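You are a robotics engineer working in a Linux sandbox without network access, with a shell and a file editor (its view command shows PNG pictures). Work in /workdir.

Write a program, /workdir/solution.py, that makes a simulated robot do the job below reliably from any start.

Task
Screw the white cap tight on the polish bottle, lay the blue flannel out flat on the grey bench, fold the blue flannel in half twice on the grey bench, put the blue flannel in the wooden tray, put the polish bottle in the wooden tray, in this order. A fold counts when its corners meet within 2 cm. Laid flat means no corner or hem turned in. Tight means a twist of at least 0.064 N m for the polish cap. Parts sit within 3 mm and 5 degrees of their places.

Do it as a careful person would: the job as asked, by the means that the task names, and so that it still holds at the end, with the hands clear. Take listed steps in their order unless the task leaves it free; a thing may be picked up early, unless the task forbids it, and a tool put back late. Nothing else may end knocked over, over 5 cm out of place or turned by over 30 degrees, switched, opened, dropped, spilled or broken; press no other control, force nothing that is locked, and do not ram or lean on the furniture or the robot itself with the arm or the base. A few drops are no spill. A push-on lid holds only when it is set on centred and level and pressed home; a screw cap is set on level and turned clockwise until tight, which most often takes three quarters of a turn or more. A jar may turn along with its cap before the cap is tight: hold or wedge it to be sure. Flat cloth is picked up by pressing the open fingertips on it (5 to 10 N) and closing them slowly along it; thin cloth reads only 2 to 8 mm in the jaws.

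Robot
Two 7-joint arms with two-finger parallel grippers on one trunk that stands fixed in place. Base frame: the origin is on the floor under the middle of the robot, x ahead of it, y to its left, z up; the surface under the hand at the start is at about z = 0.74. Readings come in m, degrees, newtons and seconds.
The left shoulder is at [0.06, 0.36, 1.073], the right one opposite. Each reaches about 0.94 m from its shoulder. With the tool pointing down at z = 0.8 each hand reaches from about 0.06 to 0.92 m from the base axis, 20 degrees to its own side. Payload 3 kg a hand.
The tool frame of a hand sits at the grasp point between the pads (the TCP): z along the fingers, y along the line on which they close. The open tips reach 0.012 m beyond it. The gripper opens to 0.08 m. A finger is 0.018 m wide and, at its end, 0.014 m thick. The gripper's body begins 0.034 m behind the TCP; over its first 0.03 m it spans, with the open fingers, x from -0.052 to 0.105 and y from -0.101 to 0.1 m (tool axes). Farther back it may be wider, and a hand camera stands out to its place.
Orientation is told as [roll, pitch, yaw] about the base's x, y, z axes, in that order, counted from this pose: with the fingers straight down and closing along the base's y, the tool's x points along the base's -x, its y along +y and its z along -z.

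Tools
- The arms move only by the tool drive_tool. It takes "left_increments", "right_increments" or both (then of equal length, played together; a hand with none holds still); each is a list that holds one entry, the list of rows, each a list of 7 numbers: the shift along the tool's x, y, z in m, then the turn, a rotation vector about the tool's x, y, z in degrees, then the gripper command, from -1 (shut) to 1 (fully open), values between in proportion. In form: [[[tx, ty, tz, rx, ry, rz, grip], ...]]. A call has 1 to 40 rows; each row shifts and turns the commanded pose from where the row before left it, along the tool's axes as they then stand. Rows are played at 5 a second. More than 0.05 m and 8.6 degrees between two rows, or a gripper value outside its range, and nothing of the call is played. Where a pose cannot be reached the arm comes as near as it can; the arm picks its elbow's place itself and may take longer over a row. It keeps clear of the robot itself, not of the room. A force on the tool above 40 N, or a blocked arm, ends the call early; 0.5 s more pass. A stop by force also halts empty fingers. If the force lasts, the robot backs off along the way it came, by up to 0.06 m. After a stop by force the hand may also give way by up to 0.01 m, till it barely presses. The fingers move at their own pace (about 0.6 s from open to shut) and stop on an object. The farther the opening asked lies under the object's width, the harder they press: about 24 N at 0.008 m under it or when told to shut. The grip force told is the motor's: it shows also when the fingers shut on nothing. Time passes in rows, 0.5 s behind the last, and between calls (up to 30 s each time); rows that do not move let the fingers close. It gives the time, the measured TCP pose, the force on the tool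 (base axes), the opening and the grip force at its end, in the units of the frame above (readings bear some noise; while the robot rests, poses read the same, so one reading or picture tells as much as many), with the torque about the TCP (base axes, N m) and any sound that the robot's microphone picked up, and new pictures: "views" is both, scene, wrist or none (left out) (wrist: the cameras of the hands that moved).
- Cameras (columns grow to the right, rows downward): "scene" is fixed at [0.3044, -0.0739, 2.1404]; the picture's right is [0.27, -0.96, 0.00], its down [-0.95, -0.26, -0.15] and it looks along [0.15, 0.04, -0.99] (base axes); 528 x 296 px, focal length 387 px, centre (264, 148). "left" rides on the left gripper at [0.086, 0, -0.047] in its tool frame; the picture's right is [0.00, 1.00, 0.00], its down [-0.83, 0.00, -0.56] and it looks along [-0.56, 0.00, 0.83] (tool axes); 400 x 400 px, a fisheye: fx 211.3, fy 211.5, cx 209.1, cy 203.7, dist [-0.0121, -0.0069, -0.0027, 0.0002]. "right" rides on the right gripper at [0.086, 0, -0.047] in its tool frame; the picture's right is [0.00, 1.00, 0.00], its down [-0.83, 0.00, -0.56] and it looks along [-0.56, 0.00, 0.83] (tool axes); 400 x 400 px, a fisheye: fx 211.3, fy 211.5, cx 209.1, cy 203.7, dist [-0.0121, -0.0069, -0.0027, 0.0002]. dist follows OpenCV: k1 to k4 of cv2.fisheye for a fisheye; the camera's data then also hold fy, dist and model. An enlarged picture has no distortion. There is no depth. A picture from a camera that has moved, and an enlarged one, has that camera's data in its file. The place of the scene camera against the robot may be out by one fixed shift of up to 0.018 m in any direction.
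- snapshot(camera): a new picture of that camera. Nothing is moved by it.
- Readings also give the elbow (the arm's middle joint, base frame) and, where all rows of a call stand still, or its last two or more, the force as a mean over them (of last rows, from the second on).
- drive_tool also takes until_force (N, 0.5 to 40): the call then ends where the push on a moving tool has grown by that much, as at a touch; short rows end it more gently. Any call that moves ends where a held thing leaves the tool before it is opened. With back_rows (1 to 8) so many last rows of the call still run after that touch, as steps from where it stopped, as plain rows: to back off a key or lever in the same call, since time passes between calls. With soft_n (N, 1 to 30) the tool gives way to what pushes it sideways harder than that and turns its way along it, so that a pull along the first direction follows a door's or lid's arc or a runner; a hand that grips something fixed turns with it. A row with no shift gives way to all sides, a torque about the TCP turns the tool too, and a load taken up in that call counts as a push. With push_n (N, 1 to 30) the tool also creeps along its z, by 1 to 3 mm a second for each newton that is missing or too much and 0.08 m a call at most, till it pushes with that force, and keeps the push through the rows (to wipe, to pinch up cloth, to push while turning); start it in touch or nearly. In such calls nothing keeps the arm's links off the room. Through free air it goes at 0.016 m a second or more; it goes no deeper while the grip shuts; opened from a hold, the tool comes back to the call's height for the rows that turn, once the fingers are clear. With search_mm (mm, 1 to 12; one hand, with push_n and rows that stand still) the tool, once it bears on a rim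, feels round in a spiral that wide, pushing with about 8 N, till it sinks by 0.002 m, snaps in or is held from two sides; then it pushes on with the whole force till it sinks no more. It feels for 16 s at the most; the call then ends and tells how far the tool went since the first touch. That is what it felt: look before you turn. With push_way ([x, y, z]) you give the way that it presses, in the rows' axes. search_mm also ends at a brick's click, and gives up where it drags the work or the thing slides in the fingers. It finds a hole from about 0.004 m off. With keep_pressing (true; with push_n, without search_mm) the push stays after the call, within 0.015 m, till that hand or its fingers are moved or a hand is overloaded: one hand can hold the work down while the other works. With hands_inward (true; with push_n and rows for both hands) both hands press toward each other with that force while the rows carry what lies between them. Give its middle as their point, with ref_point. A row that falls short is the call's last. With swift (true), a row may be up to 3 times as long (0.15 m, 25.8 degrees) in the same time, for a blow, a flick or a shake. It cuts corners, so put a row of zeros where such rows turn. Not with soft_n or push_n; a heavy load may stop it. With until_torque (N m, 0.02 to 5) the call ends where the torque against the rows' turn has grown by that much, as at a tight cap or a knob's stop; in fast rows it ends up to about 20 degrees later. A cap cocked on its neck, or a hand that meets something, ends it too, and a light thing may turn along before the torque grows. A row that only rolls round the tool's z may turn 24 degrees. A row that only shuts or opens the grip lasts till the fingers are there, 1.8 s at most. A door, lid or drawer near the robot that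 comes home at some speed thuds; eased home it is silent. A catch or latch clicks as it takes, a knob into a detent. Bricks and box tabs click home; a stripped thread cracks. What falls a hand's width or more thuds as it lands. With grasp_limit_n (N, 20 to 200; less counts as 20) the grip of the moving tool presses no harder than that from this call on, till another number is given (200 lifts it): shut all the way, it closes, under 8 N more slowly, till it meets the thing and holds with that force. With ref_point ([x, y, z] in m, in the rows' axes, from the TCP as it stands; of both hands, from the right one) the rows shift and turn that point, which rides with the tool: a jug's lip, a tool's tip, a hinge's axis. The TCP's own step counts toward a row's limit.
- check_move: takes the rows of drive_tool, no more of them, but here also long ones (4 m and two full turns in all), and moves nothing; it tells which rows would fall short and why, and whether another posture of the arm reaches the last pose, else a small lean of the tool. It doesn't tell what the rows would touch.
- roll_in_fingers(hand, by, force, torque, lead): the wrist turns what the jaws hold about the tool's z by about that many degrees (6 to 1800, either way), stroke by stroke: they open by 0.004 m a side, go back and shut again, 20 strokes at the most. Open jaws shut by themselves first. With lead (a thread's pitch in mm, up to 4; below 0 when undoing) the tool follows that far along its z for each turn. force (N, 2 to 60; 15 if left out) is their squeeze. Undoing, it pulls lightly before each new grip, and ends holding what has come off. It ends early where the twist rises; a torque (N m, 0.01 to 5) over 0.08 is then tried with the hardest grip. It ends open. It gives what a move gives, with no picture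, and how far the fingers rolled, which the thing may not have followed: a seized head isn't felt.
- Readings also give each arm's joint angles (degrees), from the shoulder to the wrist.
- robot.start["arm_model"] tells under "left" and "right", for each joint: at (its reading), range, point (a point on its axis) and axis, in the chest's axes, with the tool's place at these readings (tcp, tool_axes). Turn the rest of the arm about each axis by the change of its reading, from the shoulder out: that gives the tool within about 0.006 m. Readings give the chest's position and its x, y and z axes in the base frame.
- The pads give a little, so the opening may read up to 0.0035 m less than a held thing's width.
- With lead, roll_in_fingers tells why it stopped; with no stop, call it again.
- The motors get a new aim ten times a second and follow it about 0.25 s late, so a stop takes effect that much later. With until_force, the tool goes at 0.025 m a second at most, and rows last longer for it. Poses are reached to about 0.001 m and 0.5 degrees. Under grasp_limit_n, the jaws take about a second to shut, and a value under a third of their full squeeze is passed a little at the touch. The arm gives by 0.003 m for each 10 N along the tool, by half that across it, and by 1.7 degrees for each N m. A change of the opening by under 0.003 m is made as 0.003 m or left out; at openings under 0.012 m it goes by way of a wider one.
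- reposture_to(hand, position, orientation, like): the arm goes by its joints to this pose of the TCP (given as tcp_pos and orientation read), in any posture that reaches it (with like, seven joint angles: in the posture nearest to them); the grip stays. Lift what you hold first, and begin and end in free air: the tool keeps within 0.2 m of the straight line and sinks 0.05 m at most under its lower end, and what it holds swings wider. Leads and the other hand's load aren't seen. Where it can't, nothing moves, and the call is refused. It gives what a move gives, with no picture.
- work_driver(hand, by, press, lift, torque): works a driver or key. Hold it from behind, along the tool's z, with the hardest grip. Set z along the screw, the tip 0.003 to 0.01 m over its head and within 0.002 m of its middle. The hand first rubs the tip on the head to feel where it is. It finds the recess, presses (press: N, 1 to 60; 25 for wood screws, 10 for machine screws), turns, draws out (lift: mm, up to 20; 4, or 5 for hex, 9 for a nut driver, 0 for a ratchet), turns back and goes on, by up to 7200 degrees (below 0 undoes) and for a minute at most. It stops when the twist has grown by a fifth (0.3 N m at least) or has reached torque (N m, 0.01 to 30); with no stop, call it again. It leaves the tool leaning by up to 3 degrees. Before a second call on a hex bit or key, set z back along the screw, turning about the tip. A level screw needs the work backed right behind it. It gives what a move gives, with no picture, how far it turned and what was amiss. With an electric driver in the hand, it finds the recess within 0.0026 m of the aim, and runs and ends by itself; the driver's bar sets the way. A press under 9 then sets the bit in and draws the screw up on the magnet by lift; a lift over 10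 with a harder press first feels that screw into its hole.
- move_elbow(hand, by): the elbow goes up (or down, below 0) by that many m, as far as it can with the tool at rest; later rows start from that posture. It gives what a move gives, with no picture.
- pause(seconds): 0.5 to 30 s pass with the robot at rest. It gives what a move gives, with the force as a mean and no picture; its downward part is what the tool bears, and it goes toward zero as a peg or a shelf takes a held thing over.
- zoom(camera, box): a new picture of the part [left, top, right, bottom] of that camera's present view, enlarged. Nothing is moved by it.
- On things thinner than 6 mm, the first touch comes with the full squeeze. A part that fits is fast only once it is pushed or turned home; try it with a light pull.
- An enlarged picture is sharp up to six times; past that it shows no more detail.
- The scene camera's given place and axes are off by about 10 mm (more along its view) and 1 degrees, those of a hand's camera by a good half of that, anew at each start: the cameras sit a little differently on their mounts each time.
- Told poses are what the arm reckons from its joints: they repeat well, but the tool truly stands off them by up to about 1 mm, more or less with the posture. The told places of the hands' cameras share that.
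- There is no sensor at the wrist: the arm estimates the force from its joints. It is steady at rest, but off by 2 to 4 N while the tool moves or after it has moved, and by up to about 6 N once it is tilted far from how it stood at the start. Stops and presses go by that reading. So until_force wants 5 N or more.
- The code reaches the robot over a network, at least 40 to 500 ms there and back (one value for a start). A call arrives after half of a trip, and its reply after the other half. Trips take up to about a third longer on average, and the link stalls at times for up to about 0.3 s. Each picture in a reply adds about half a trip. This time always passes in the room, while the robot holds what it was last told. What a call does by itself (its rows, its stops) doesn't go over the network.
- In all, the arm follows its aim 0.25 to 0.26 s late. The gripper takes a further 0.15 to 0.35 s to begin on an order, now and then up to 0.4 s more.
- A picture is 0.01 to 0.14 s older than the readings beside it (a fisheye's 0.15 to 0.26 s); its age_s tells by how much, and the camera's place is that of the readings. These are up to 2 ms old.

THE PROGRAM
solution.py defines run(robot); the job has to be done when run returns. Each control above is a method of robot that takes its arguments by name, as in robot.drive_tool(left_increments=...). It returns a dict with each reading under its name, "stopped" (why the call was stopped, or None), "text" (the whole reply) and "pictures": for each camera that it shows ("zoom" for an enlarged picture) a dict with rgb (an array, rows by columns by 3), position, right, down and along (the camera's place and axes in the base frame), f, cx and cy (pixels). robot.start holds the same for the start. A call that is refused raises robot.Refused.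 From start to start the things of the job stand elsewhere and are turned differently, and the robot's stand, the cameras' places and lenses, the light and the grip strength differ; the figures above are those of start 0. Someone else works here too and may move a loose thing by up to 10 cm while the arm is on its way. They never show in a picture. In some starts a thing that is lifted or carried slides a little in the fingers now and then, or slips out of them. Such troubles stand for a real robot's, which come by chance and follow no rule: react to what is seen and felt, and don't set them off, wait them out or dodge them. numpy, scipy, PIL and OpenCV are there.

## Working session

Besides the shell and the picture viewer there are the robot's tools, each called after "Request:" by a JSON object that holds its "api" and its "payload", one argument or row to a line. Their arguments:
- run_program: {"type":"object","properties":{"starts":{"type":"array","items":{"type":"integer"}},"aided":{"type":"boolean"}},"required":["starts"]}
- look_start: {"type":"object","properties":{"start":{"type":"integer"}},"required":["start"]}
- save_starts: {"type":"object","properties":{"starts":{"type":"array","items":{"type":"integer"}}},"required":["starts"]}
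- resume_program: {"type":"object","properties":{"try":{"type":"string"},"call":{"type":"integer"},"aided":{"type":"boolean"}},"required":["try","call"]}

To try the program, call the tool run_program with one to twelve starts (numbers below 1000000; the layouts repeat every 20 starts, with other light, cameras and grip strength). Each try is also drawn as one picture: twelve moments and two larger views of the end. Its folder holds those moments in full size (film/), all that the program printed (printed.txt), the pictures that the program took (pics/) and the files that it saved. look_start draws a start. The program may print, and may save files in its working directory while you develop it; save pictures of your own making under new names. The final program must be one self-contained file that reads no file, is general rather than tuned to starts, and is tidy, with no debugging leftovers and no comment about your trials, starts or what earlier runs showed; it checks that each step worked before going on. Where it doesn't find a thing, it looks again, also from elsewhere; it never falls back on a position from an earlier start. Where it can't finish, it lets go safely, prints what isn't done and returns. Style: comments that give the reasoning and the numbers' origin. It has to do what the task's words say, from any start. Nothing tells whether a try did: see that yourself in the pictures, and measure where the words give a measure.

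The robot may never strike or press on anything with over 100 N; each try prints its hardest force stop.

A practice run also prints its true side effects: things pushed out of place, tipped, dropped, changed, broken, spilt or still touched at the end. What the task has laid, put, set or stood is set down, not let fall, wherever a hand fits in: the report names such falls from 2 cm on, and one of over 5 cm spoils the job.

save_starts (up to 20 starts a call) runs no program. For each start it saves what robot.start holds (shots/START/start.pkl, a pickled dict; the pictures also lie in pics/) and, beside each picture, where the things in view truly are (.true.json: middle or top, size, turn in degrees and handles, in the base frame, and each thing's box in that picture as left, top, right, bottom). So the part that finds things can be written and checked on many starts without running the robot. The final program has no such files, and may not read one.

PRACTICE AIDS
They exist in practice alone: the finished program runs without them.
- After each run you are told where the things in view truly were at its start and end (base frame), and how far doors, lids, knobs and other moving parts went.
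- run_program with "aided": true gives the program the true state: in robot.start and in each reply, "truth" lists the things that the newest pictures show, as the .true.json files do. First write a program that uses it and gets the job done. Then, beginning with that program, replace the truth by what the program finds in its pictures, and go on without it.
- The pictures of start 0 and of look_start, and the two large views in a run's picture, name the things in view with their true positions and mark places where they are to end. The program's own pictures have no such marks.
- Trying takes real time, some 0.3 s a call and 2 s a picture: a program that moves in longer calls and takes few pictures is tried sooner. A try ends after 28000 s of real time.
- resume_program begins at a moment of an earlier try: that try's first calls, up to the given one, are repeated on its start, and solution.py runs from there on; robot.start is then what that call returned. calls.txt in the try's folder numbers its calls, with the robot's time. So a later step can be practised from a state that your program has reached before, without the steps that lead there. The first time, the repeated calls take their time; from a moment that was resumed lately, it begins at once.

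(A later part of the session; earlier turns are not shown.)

```bash
cd /workdir; ls; ls dev; wc -l src/*.py; cat src/a_motion.py
```

```text
dev
pics
runs
shots
solution.py
src
start0
acc.py
ba.py
box.py
cal.py
cl.py
cor.py
end.py
exp.py
exp029.py
exp030.py
exp034.py
exp040.py
exp043.py
exp044.py
exp048.py
exp_fold_conv.py
exp_full.py
exp_mid1.py
flat9.py
fs.py
hook.py
keeps.py
lay.py
lib0.py
lib1.py
lib2.py
looks.pkl
looks.py
looks_all.py
m.png
m2.png
mk.sh
mock.py
mont.py
names.py
ov.py
ov0.png
ov1.png
pair.py
pm.py
site0.py
src.py
src_031
src_033
src_034
src_040
src_053
src_060
st.py
t1.py
t10.py
t11.py
t12.py
t13.py
t14.py
t15.py
t2.py
t20.py
t21.py
t22.py
t23.py
t24.py
t3.py
t4.py
t5.py
t6.py
t7.py
t8.py
t9.py
var.py
vis.py
  205 src/a_motion.py
  396 src/b_vision.py
   96 src/c_eyes.py
  529 src/d_cloth.py
  325 src/e_bottle.py
   31 src/f_job.py
 1582 total
import cv2
import numpy as np
from scipy.ndimage import gaussian_filter1d
from scipy.optimize import least_squares
from scipy.spatial.transform import Rotation

LEFT, RIGHT = HANDS = ("left", "right")
SIDE = {LEFT: 1, RIGHT: -1}
OTHER = {LEFT: RIGHT, RIGHT: LEFT}
SHOULDER = {h: np.array([0.06, 0.36 * SIDE[h], 1.073]) for h in HANDS}
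BENCH = 0.74            # height of the bench top
TIPS = 0.012            # the fingertips reach this far beyond the TCP
CLEAR = 0.88            # TCP height at which the tips pass over all loose things
PARK = {LEFT: (0.36, 0.62), RIGHT: (0.38, -0.68)}       # where a hand is out of the other's way


class Failed(Exception):
    """A step could not be done; the text says which."""


class Blocked(Failed):
    """A move ended early."""


# ---------------------------------------------------------------- geometry

def unit(v):
    return np.asarray(v, float) / np.linalg.norm(v)


def bearing(v):
    return float(np.degrees(np.arctan2(v[1], v[0])))


def heading(angle):
    return np.array([np.cos(np.radians(angle)), np.sin(np.radians(angle))])


def leftward(v):
    return np.array([-v[1], v[0]])


def wrap(angle):
    return (angle + 180) % 360 - 180


def pose(xy, z, yaw, lean=(0, 0)):
    """A hand's pose: TCP, yaw (not wrapped, so it tells the way the wrist is wound) and
    lean (level direction in which the fingers point, times their angle from straight down)."""
    return np.array([xy[0], xy[1], z, yaw, lean[0], lean[1]], float)


def moved(q, by=(0, 0), up=0.0, z=None, yaw=None, lean=None):
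    return pose(q[:2] + by, q[2] + up if z is None else z,
                q[3] if yaw is None else yaw, q[4:] if lean is None else lean)


def tool_axes(q):
    turn = (Rotation.from_rotvec([q[5], -q[4], 0], degrees=True)
            * Rotation.from_euler("z", q[3], degrees=True))
    return turn.as_matrix() @ np.diag([-1.0, 1.0, -1.0])


def outward(hand, xy):
    return unit(np.asarray(xy)[:2] - SHOULDER[hand][:2])


def yaw_fits(hand, xy, yaw, margin=12):
    """The last joint turns from -209 to 119 degrees, counted from the arm's direction."""
    return -209 + margin <= SIDE[hand] * (yaw - bearing(outward(hand, xy))) <= 119 - margin


def stretch(hand, q):
    """From the shoulder to the wrist's middle, which by the arm model lies 0.21 m behind
    the TCP and 0.088 m beside the tool's axis."""
    axis = tool_axes(q)[:, 2]
    arm = q[:3] - 0.21 * axis - SHOULDER[hand]
    along = arm @ axis
    return np.hypot(along, np.linalg.norm(arm - along * axis) - 0.088)


def in_reach(hand, q, spare=0.008):
    """The elbow's range lets the wrist be 0.213 to 0.719 m from the shoulder."""
    return 0.213 + 2 * spare <= stretch(hand, q) <= 0.719 - spare


def reaching(hand, q, most=45, way=None):
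    """The pose, leaned just so far that the arm reaches it; None if `most` degrees won't do."""
    if way is None:
        way = outward(hand, q) * (1 if stretch(hand, q) > 0.4 else -1)
    for angle in range(most + 1):
        leaned = moved(q, lean=q[4:] + angle * way)
        if in_reach(hand, leaned):
            return leaned
    return None


def kept_over(q, height):
    """The pose, raised so far that the gripper's body and camera stay above this height."""
    corners = np.array([[x, y, z] for x, side, z in ((-0.052, 0.03, -0.034), (-0.032, 0.1, -0.034),
                                                     (0.032, 0.1, -0.034), (0.11, 0.02, -0.04))
                        for y in (-side, side)])
    return moved(q, z=max(q[2], height - (corners @ tool_axes(q)[2]).min()))


def handier(*places):
    """The hand with the most reach to spare at these places on the bench."""
    return max(HANDS, key=lambda h: min(0.253 - abs(stretch(h, pose(xy, 0.8, 0)) - 0.466) for xy in places))


def fitting_yaw(hand, xy, yaw, near):
    """The yaw, give or take whole turns, that the wrist can take and that is nearest to `near`."""
    fits = [y for y in wrap(yaw) + np.array([-360, 0, 360]) if yaw_fits(hand, xy, y)]
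    return min(fits, key=lambda y: abs(y - near), default=None)


# ---------------------------------------------------------------- motion

class Arms:
    """Drives the hands through way points: a pose, (pose, opening) or (None, opening).
    A pose that is too far or too near for the arm is leaned into its reach."""

    def __init__(self, robot):
        self.robot = robot
        self.pose, self.width = {}, {}
        self.note(robot.start)
        self.opening = {h: 0.0 if robot.start[h + "_grasp_force"] > 3 else min(0.08, self.width[h])
                        for h in HANDS}

    def note(self, reply):
        self.reply = reply
        for hand in HANDS:
            if hand + "_tcp_pos" not in reply:
                continue
            tcp = np.array(reply[hand + "_tcp_pos"])
            turn = Rotation.from_euler("xyz", reply[hand + "_orientation"], degrees=True)
            fingers = turn.apply([0, 0, -1.0])
            level = max(np.hypot(*fingers[:2]), 1e-9)
            lean = fingers[:2] / level * np.degrees(np.arctan2(level, -fingers[2]))
            upright = Rotation.from_rotvec([lean[1], -lean[0], 0], degrees=True).inv() * turn
            wound = bearing(outward(hand, tcp)) + SIDE[hand] * reply[hand + "_joint angles"][6]
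            yaw = wound + wrap(upright.as_rotvec(degrees=True)[2] - wound)
            self.pose[hand] = pose(tcp, tcp[2], yaw, lean)
            self.width[hand] = reply[hand + "_width"]
        return reply

    def rows(self, paths, step, turn):
        here = {h: self.pose[h] for h in paths}
        opening = dict(self.opening)
        rows = {h: [] for h in paths}
        for k in range(max(map(len, paths.values()))):
            way = {}
            for hand, path in paths.items():
                point = path[min(k, len(path) - 1)]
                goal, width = point if isinstance(point, tuple) else (point, None)
                leaned = None if goal is None else reaching(hand, goal)
                way[hand] = np.zeros(6) if goal is None else (goal if leaned is None else leaned) - here[hand]
                opening[hand] = opening[hand] if width is None else width
            count = int(np.ceil(max(1, *(max(np.linalg.norm(w[:3]) / step, np.linalg.norm(w[3:]) / turn)
                                         for w in way.values()))))
            for hand in paths:
                for _ in range(count):
                    axes = tool_axes(here[hand])
                    here[hand] = here[hand] + way[hand] / count
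                    spin = Rotation.from_matrix(axes.T @ tool_axes(here[hand])).as_rotvec(degrees=True)
                    shift = axes.T @ way[hand][:3] / count
                    rows[hand].append([float(v) for v in (*shift, *spin, opening[hand] / 0.04 - 1)])
        return rows

    def can(self, paths):
        """Whether the arms reach the whole way without meeting each other or the trunk."""
        rows = self.rows(paths, 0.1, 20)
        reply = self.robot.check_move(**{h + "_increments": [r[:40]] for h, r in rows.items()})
        return "short" not in reply["text"]

    def go(self, paths, step=0.045, turn=7.5, look=False, **options):
        """True if the way was gone to its end."""
        rows = self.rows(paths, step, turn)
        if look:
            # still rows let the arm settle, as the picture is up to 0.26 s older than the readings
            rows = {h: r + [[0.0] * 6 + r[-1][6:]] * 3 for h, r in rows.items()}
        count = len(next(iter(rows.values())))
        for first in range(0, count, 40):
            part = {h + "_increments": [r[first:first + 40]] for h, r in rows.items()}
            if look and first + 40 >= count:
                part["views"] = "wrist"
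            try:
                reply = self.note(self.robot.drive_tool(**part, **options))
            except self.robot.Refused as refusal:
                raise Blocked(f"a move was refused: {refusal}")
            for hand in paths:
                self.opening[hand] = (rows[hand][first:first + 40][-1][6] + 1) * 0.04
            if reply["stopped"] or "out of reach" in reply["text"]:
                return False
        return True

    def must(self, paths, **options):
        if not self.go(paths, **options):
            raise Blocked(self.reply["stopped"] or "a pose was out of reach")

    def park(self, hand):
        here = self.pose[hand]
        yaw = here[3] if yaw_fits(hand, PARK[hand], here[3], 25) else 0
        if np.linalg.norm(here[:2] - PARK[hand]) > 0.02:
            self.must({hand: [moved(here, z=max(here[2], CLEAR + 0.05)), pose(PARK[hand], 1.0, yaw)]}, turn=8.4)
```

```bash
cd /workdir; cat src/e_bottle.py; cat src/f_job.py
```

```text
# ---------------------------------------------------------------- the bottle

CAP_GRIP = 0.015                # TCP over the ground for taking the cap: the tips stay 0.003 m off it
SEATED = NECK + 0.005           # TCP height when the cap so held sits on the thread; it screws down 0.005 m
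BODY_GRIP = 0.079               # TCP over the bottle's foot: the pads under its shoulder, the palm over its cap
EYE = 0.045                     # TCP over the cap and over the neck for a last look: the same, so errors cancel


class Bottle:
    def __init__(self, arms, eyes, site, flannel):
        self.arms, self.eyes, self.site, self.flannel = arms, eyes, site, flannel
        self.xy = self.cap = self.lie = None
        self.capped, self.pushes = False, 0
        for hand, picture in site.pictures.items():
            view = picture, eyes.white[hand], np.array([site.front + 0.14, site.tray.middle[1]]), 0.33
            self.xy = self.bottle_in(*view) if self.xy is None else self.xy
            self.cap = self.cap_in(*view) if self.cap is None else self.cap

    def ground(self, xy):
        return FLOOR if self.site.tray.outside(xy) < 0 else BENCH

    # Each finder takes a picture and the square to search in it, and returns a place or None.

    def bottle_in(self, picture, white, middle, half):
        return next((xy for capped in (self.capped, not self.capped)
                     for xy in find_bottles(picture, white, middle, half, capped, self.ground(middle))), None)

    def cap_in(self, picture, white, middle, half):
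        """Also notes how the cap lies."""
        caps = [cap for cap in find_caps(picture, white, middle, half) if cap.xy[0] > self.site.front]
        self.lie = min(caps, key=lambda cap: abs(cap.sides[1] - 2 * CAP_RADIUS), default=None)
        return self.lie and self.lie.xy

    def cap_top_in(self, picture, white, middle, _):
        tops = white_discs(picture, white, middle, 0.03, self.ground(middle) + CAP_HEIGHT, CAP_RADIUS)
        return tops[0] if tops else None

    def search(self, finder, guess):
        """Looks from above where a thing was last, then all along the bench's front and into the tray."""
        site = self.site
        places = [np.array([site.front + x, site.tray.middle[1] + y])
                  for x, y in ((0.12, 0), (0.12, -0.2), (0.12, 0.2), (0.12, -0.4), (0.36, 0), (0.36, -0.3))]
        if guess is not None:
            places = [guess] + sorted(places, key=lambda xy: np.linalg.norm(xy - guess))
        for xy in places:
            hand = handier(xy)
            picture = self.eyes.survey(hand, xy, 0.12, 0, height=1.04)
            found = finder(picture, self.eyes.white[hand], xy, 0.2)
            keep('search', picture, self.eyes.white[hand], xy, found)  # DEV
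            if found is not None:
                return found
        return None

    def look_down(self, hand, finder, xy, yaw):
        """A thing's place as seen from straight above it, or None."""
        for _ in range(3):
            picture = self.eyes.survey(hand, xy, 0, yaw, height=0.93)
            seen = finder(picture, self.eyes.white[hand], xy, 0.075)
            keep('down', picture, self.eyes.white[hand], xy, seen, finder.__name__)  # DEV
            if seen is None or np.linalg.norm(seen - xy) < 0.015:
                break
            xy = seen
        return seen

    def home_in(self, hand, finder, q):
        """Brings the hand to pose q and then right over the thing that it sees there, which may
        have been moved meanwhile. Returns the thing's place, or None."""
        arms = self.arms
        arms.must({hand: [moved(arms.pose[hand], z=max(CLEAR, arms.pose[hand][2])), moved(q, z=max(CLEAR, q[2]))]}, turn=8.4)
        for _ in range(4):
            arms.must({hand: [q]}, look=True, **({"until_force": 8} if q[2] < CLEAR else {}))
            picture, white = self.eyes.picture(hand), self.eyes.white[hand]
            xy = finder(picture, white, q[:2], 0.06)
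            keep('home', picture, white, q, xy, finder.__name__)  # DEV
            if xy is None or np.linalg.norm(xy - q[:2]) < 0.005:
                return xy
            q = moved(q, xy - q[:2])
        return None

    def look_at(self, hand):
        seen = self.look_down(hand, self.bottle_in, self.xy, bearing(outward(hand, self.xy)))
        if seen is None:
            raise Failed("the bottle is not where it was")
        self.xy = seen

    def locate(self):
        self.xy = self.search(self.bottle_in, self.xy)
        if self.xy is None:
            raise Failed("the bottle is not to be seen")

    def release(self, hand, opening):
        """Takes the load off, since the arm would spring down by as much as it gives, and opens."""
        arms = self.arms
        push = max(0, arms.reply[hand + "_contact_force"][2])
        arms.go({hand: [moved(arms.pose[hand], up=0.0003 * push), None]})
        arms.go({hand: [(None, opening)]})

    def check_width(self, hand, width):
        if not -0.0035 < self.arms.width[hand] - width < 0.002:
            raise Failed("the jaws do not hold what they should")

    def free_yaw(self, hand, xy):
        """The yaw at which the gripper keeps off the bottle and its fingers off the tray's rim."""
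        def cost(yaw):
            ahead, aside = (self.xy - xy) @ np.c_[heading(yaw), heading(yaw + 90)]
            body = min(max(abs(ahead) - 0.035, abs(aside) - 0.1), max(abs(ahead + 0.03) - 0.08, abs(aside) - 0.035))
            rim = np.abs(self.site.tray.outside(xy + np.outer([-0.03, 0.03], heading(yaw + 90)))).min()
            return max(0, 0.045 - body) + max(0, 0.018 - rim) + abs(yaw - straight) * 1e-5

        straight = bearing(outward(hand, xy))
        return min((straight + off for off in range(-180, 181, 10) if yaw_fits(hand, xy, straight + off)), key=cost)

    def find_cap(self):
        """Looks straight down on the cap. Returns the hand that does so."""
        for _ in range(5):
            if self.cap is not None:
                hand = handier(self.cap, self.xy)
                seen = self.look_down(hand, self.cap_in, self.cap, self.free_yaw(hand, self.cap))
                if seen is not None:
                    self.cap = seen
                    return hand
            self.cap = self.search(self.cap_in, self.xy if self.cap is None else self.cap)
            if self.cap is None and self.pushes < 2:
                self.pushes += 1
                self.flannel.push_aside()
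            elif self.cap is None:
                break
        self.capped = True      # the bottle is the one place left to try
        raise Failed("the cap is not to be seen")

    def grip_cap(self, hand, q):
        arms = self.arms
        arms.must({hand: [moved(q, up=0.025)]})
        arms.must({hand: [q]}, step=0.005, until_force=6)
        arms.must({hand: [(None, 0.0)]})

    def put_cap(self, hand, lean):
        """Sets the cap down in the tray, where it cannot roll off and the hand has room to lean."""
        arms, tray = self.arms, self.site.tray
        self.cap = tray.at(-0.045, 0)
        q = pose(self.cap, FLOOR + 0.017 + lean * 0.00008, bearing(tray.along) - 180 * SIDE[hand], lean * tray.along)
        arms.must({hand: [moved(arms.pose[hand], z=CLEAR), moved(q, z=CLEAR, lean=(0, 0)), moved(q, up=0.02)]}, turn=8.4)
        arms.go({hand: [q]}, step=0.004, until_force=6)
        arms.must({hand: [(None, arms.width[hand] + 0.01)] * 4})
        arms.must({hand: [moved(q, up=0.04), moved(q, z=CLEAR, lean=(0, 0))]}, turn=8.4)

    def tip_over(self, hand):
        """Tips a cap that lies on its side or open end up onto its next face, which takes up to 62
        degrees. The gripper's body lets the hand lean 22 toward its camera and 50 away from it."""
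        arms, tray, axis = self.arms, self.site.tray, self.lie.axis
        q = pose(self.cap, self.ground(self.cap) + CAP_GRIP, self.free_yaw(hand, self.cap))
        if np.linalg.norm(self.cap - tray.at(-0.045, 0)) < 0.05:
            back = bearing(tray.along) - 180 * SIDE[hand]
            yaw = back if axis is None else back + wrap(2 * (axis - back)) / 2
            yaw = yaw if yaw_fits(hand, q, yaw) else yaw + 180 * SIDE[hand]
            q = moved(q, up=0.002, yaw=yaw, lean=22 * heading(yaw))
        arms.must({hand: [(moved(q, z=CLEAR), 0.046)]}, turn=8.4)
        self.grip_cap(hand, q)
        if arms.width[hand] < CAP_HEIGHT - 0.004:
            raise Failed("the cap is not in the jaws")
        self.put_cap(hand, 50)
        things('tipped')  # DEV

    def take_cap(self):
        """Returns the hand that holds it, open end down."""
        arms = self.arms
        for _ in range(8):
            hand = self.find_cap()
            print('# lie', _r(1000 * self.lie.sides, 1), self.lie.upright, self.lie.axis, TRUTH.get('polish cap'))  # DEV
            if self.lie.upright:
                break
            self.tip_over(hand)
        else:
            raise Failed("the cap does not stand upright")
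        yaw, ground = self.free_yaw(hand, self.cap), self.ground(self.cap)
        arms.must({hand: [(None, 0.046)]})
        xy = self.home_in(hand, self.cap_top_in, pose(self.cap, ground + CAP_HEIGHT + EYE, yaw))
        if xy is None:
            raise Failed("the cap is not where it was")
        self.grip_cap(hand, pose(xy, ground + CAP_GRIP, yaw))
        self.check_width(hand, 2 * CAP_RADIUS)
        arms.must({hand: [pose(xy, NECK + EYE, yaw)]}, step=0.03)
        return hand

    def wound_back(self, hand):
        """The yaw from which the wrist can turn 290 degrees clockwise."""
        return bearing(outward(hand, self.xy)) + 150 - 45 * SIDE[hand]

    def set_cap(self, hand):
        """The cap clears the neck by 0.0013 m; where it bears on the rim, it is tried a little aside."""
        arms = self.arms
        for _ in range(3):
            yaw, here = self.wound_back(hand), arms.pose[hand]
            arms.must({hand: [moved(here, yaw=yaw if yaw_fits(hand, here, yaw) else yaw - 60)]}, turn=20)
            xy = self.home_in(hand, self.bottle_in, pose(self.xy, NECK + EYE, yaw))
            self.check_width(hand, 2 * CAP_RADIUS)
            if xy is None:
                xy = self.bottle_in(self.eyes.survey(hand, self.xy, 0.12, height=1.04), self.eyes.white[hand], self.xy, 0.2)
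                self.xy = self.xy if xy is None else xy
                continue
            for off in [0] + [0.0018 * heading(yaw + angle) for angle in (90, 270, 30, 210, 150, 330)]:
                self.xy = xy + off
                q = pose(self.xy, SEATED + 0.013, yaw)
                arms.must({hand: [moved(arms.pose[hand], z=max(q[2], arms.pose[hand][2])), moved(q, up=0.002), q]}, step=0.01)
                touched = not arms.go({hand: [moved(q, up=-0.019)]}, step=0.002, until_force=5)
                things('set')  # DEV
                self.check_width(hand, 2 * CAP_RADIUS)
                if touched and arms.pose[hand][2] < SEATED + 0.003:
                    self.capped = True
                    return
            arms.must({hand: [moved(arms.pose[hand], z=NECK + EYE)]})
        self.put_cap(hand, 0)
        raise Failed("the cap does not go on the bottle's neck")

    def turn_cap(self, hand):
        """Turns the cap clockwise while pressing the bottle onto the bench. It takes a turn and a half
        to its stop; then the bottle turns along, against a friction of 26 N x 0.3 x 0.014 m = 0.11 N m."""
        arms, yaw = self.arms, self.wound_back(hand)
        for push, angle in ((12, 290), (12, 270), (20, 150), (26, 45)):
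            if arms.opening[hand] > 0:
                arms.must({hand: [pose(self.xy, max(arms.pose[hand][2], SEATED - 0.002), arms.pose[hand][3])]})
                arms.must({hand: [moved(arms.pose[hand], yaw=yaw)]}, turn=20)
                arms.must({hand: [pose(self.xy, SEATED - 0.003, yaw), (None, 0.0)]})
            self.check_width(hand, 2 * CAP_RADIUS)
            here = arms.pose[hand]
            arms.must({hand: [None] * int(push / 4) + [moved(here, yaw=here[3] - angle)]},
                      turn=min(20, angle / 8), push_n=push)
            things('turned')  # DEV
            self.xy = arms.pose[hand][:2]
            self.release(hand, 0.04)

    def cap_height(self, hand):
        """Feels how far the top stands over that of a cap that is screwed down; a bare neck gives -0.005."""
        arms = self.arms
        self.look_at(hand)
        q = pose(self.xy, CAPPED + TIPS + 0.015, arms.pose[hand][3])
        arms.must({hand: [(moved(q, up=0.02), 0.0), q, None]})
        arms.go({hand: [moved(q, up=-0.025)]}, step=0.002, until_force=5)
        height = arms.pose[hand][2] - TIPS - CAPPED
        print('# cap height', height)  # DEV
        arms.must({hand: [q, (None, 0.04)]})
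        return height

    def let_go(self):
        """Sets down what a hand still holds, and lifts both hands clear."""
        arms = self.arms
        for hand in HANDS:
            if arms.opening[hand] < 0.002 and arms.width[hand] > 0.01:
                arms.go({hand: [moved(arms.pose[hand], z=BENCH + CAP_GRIP)]}, until_force=5)
                self.release(hand, min(0.08, arms.width[hand] + 0.02))
            if arms.pose[hand][2] < CLEAR:
                arms.go({hand: [moved(arms.pose[hand], z=CLEAR + 0.02)]})

    def close(self):
        """Screws the cap on tight."""
        lost = self.xy is None
        for _ in range(10):
            try:
                if lost:
                    self.locate()
                if self.capped:
                    hand = handier(self.xy)
                    self.capped = self.cap_height(hand) > -0.0025
                if not self.capped:
                    hand = self.take_cap()
                    self.set_cap(hand)
                self.turn_cap(hand)
                if abs(self.cap_height(hand)) < 0.0017:
                    return
            except Failed as trouble:
                print('# trouble', trouble); things('trouble')  # DEV
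                self.let_go()
                lost = True
        raise Failed("the cap is not screwed on")

    def carry(self, hand, spot):
        arms = self.arms
        # it is taken with the lean that the far end of its way needs, so that it stays upright
        far = max(self.xy, spot, key=lambda xy: np.linalg.norm(xy - SHOULDER[hand][:2]))
        q = reaching(hand, pose(far, BENCH + BODY_GRIP, bearing(outward(hand, far))), 25)
        if q is None:
            raise Failed("the bottle's place is out of reach")
        start, end = (moved(q, xy - far, z=self.ground(xy) + BODY_GRIP) for xy in (self.xy, spot))
        arms.must({hand: [(moved(start, z=CAPPED + EYE), 0.07), moved(start, z=CAPPED + 0.03)]})
        arms.must({hand: [start]}, until_force=6)
        arms.must({hand: [(None, 0.0)]})
        self.check_width(hand, 2 * BOTTLE_RADIUS)
        over = RIM + BODY_GRIP + 0.017
        arms.must({hand: [moved(start, z=over), moved(end, z=over), moved(end, up=0.02)]}, step=0.02)
        self.xy = spot
        arms.go({hand: [moved(end, up=-0.008)]}, step=0.003, until_force=5)
        self.release(hand, 0.07)
        things('moved')  # DEV

    def move(self, spot):
        """Stands the capped bottle on a spot."""
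        for _ in range(6):
            try:
                hand = handier(self.xy, spot)
                self.look_at(hand)
                if np.linalg.norm(self.xy - spot) < 0.012:
                    return
                self.carry(hand, spot)
            except Failed as trouble:
                print('# trouble', trouble); things('trouble')  # DEV
                self.let_go()
                self.locate()
        raise Failed("the bottle could not be moved")

    def stand_aside(self):
        """The left gripper needs 0.19 m beside the flannel. The strip before the tray has room."""
        site, tray = self.site, self.site.tray
        if self.xy[1] < site.left + 0.19:
            near = tray.at(-TRAY[0] / 2, 0.085)
            self.move(np.array([(site.front + near[0]) / 2, max(near[1], site.left + 0.22)]))

    def into_tray(self, outline):
        """Stands it between the flannel, whose outline is given, and the tray's far end."""
        self.site.look_at_tray()
        tray = self.site.tray
        last = TRAY[0] / 2 - 0.005 - BOTTLE_RADIUS
        first = min(last, tray.local(outline)[:, 0].max() + BOTTLE_RADIUS)
        self.move(tray.at(min(first + 0.025, (first + last) / 2), 0.05))


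# ---------------------------------------------------------------- the job

def run(robot):
    arms = Arms(robot)
    eyes = Eyes(arms)
    undone = ["screw the cap on", "lay the flannel flat", "fold the flannel twice",
              "put the flannel in the tray", "put the bottle in the tray"]
    try:
        site = Site(eyes)
        print('cal', {h: _r(1000 * e, 1) for h, e in eyes.error.items()}, eyes.white, 'site', site.front, site.left, _r(site.tray.middle), bearing(site.tray.along))  # DEV
        flannel = Flannel(arms, eyes, site)
        bottle = Bottle(arms, eyes, site, flannel)
        bottle.close()
        undone.pop(0)
        bottle.stand_aside()
        sheet = flannel.spread()
        undone.pop(0)
        sheet = flannel.fold(sheet)
        undone.pop(0)
        outline = flannel.into_tray(sheet)
        undone.pop(0)
        bottle.into_tray(outline)
        undone.pop(0)
    except Failed as trouble:
        print("FAILED", trouble)
    for hand in HANDS:
        arms.go({hand: [(moved(arms.pose[hand], z=max(arms.pose[hand][2], 0.95)), 0.08)]})
    if undone:
        print("Not done:", "; ".join(undone))
```

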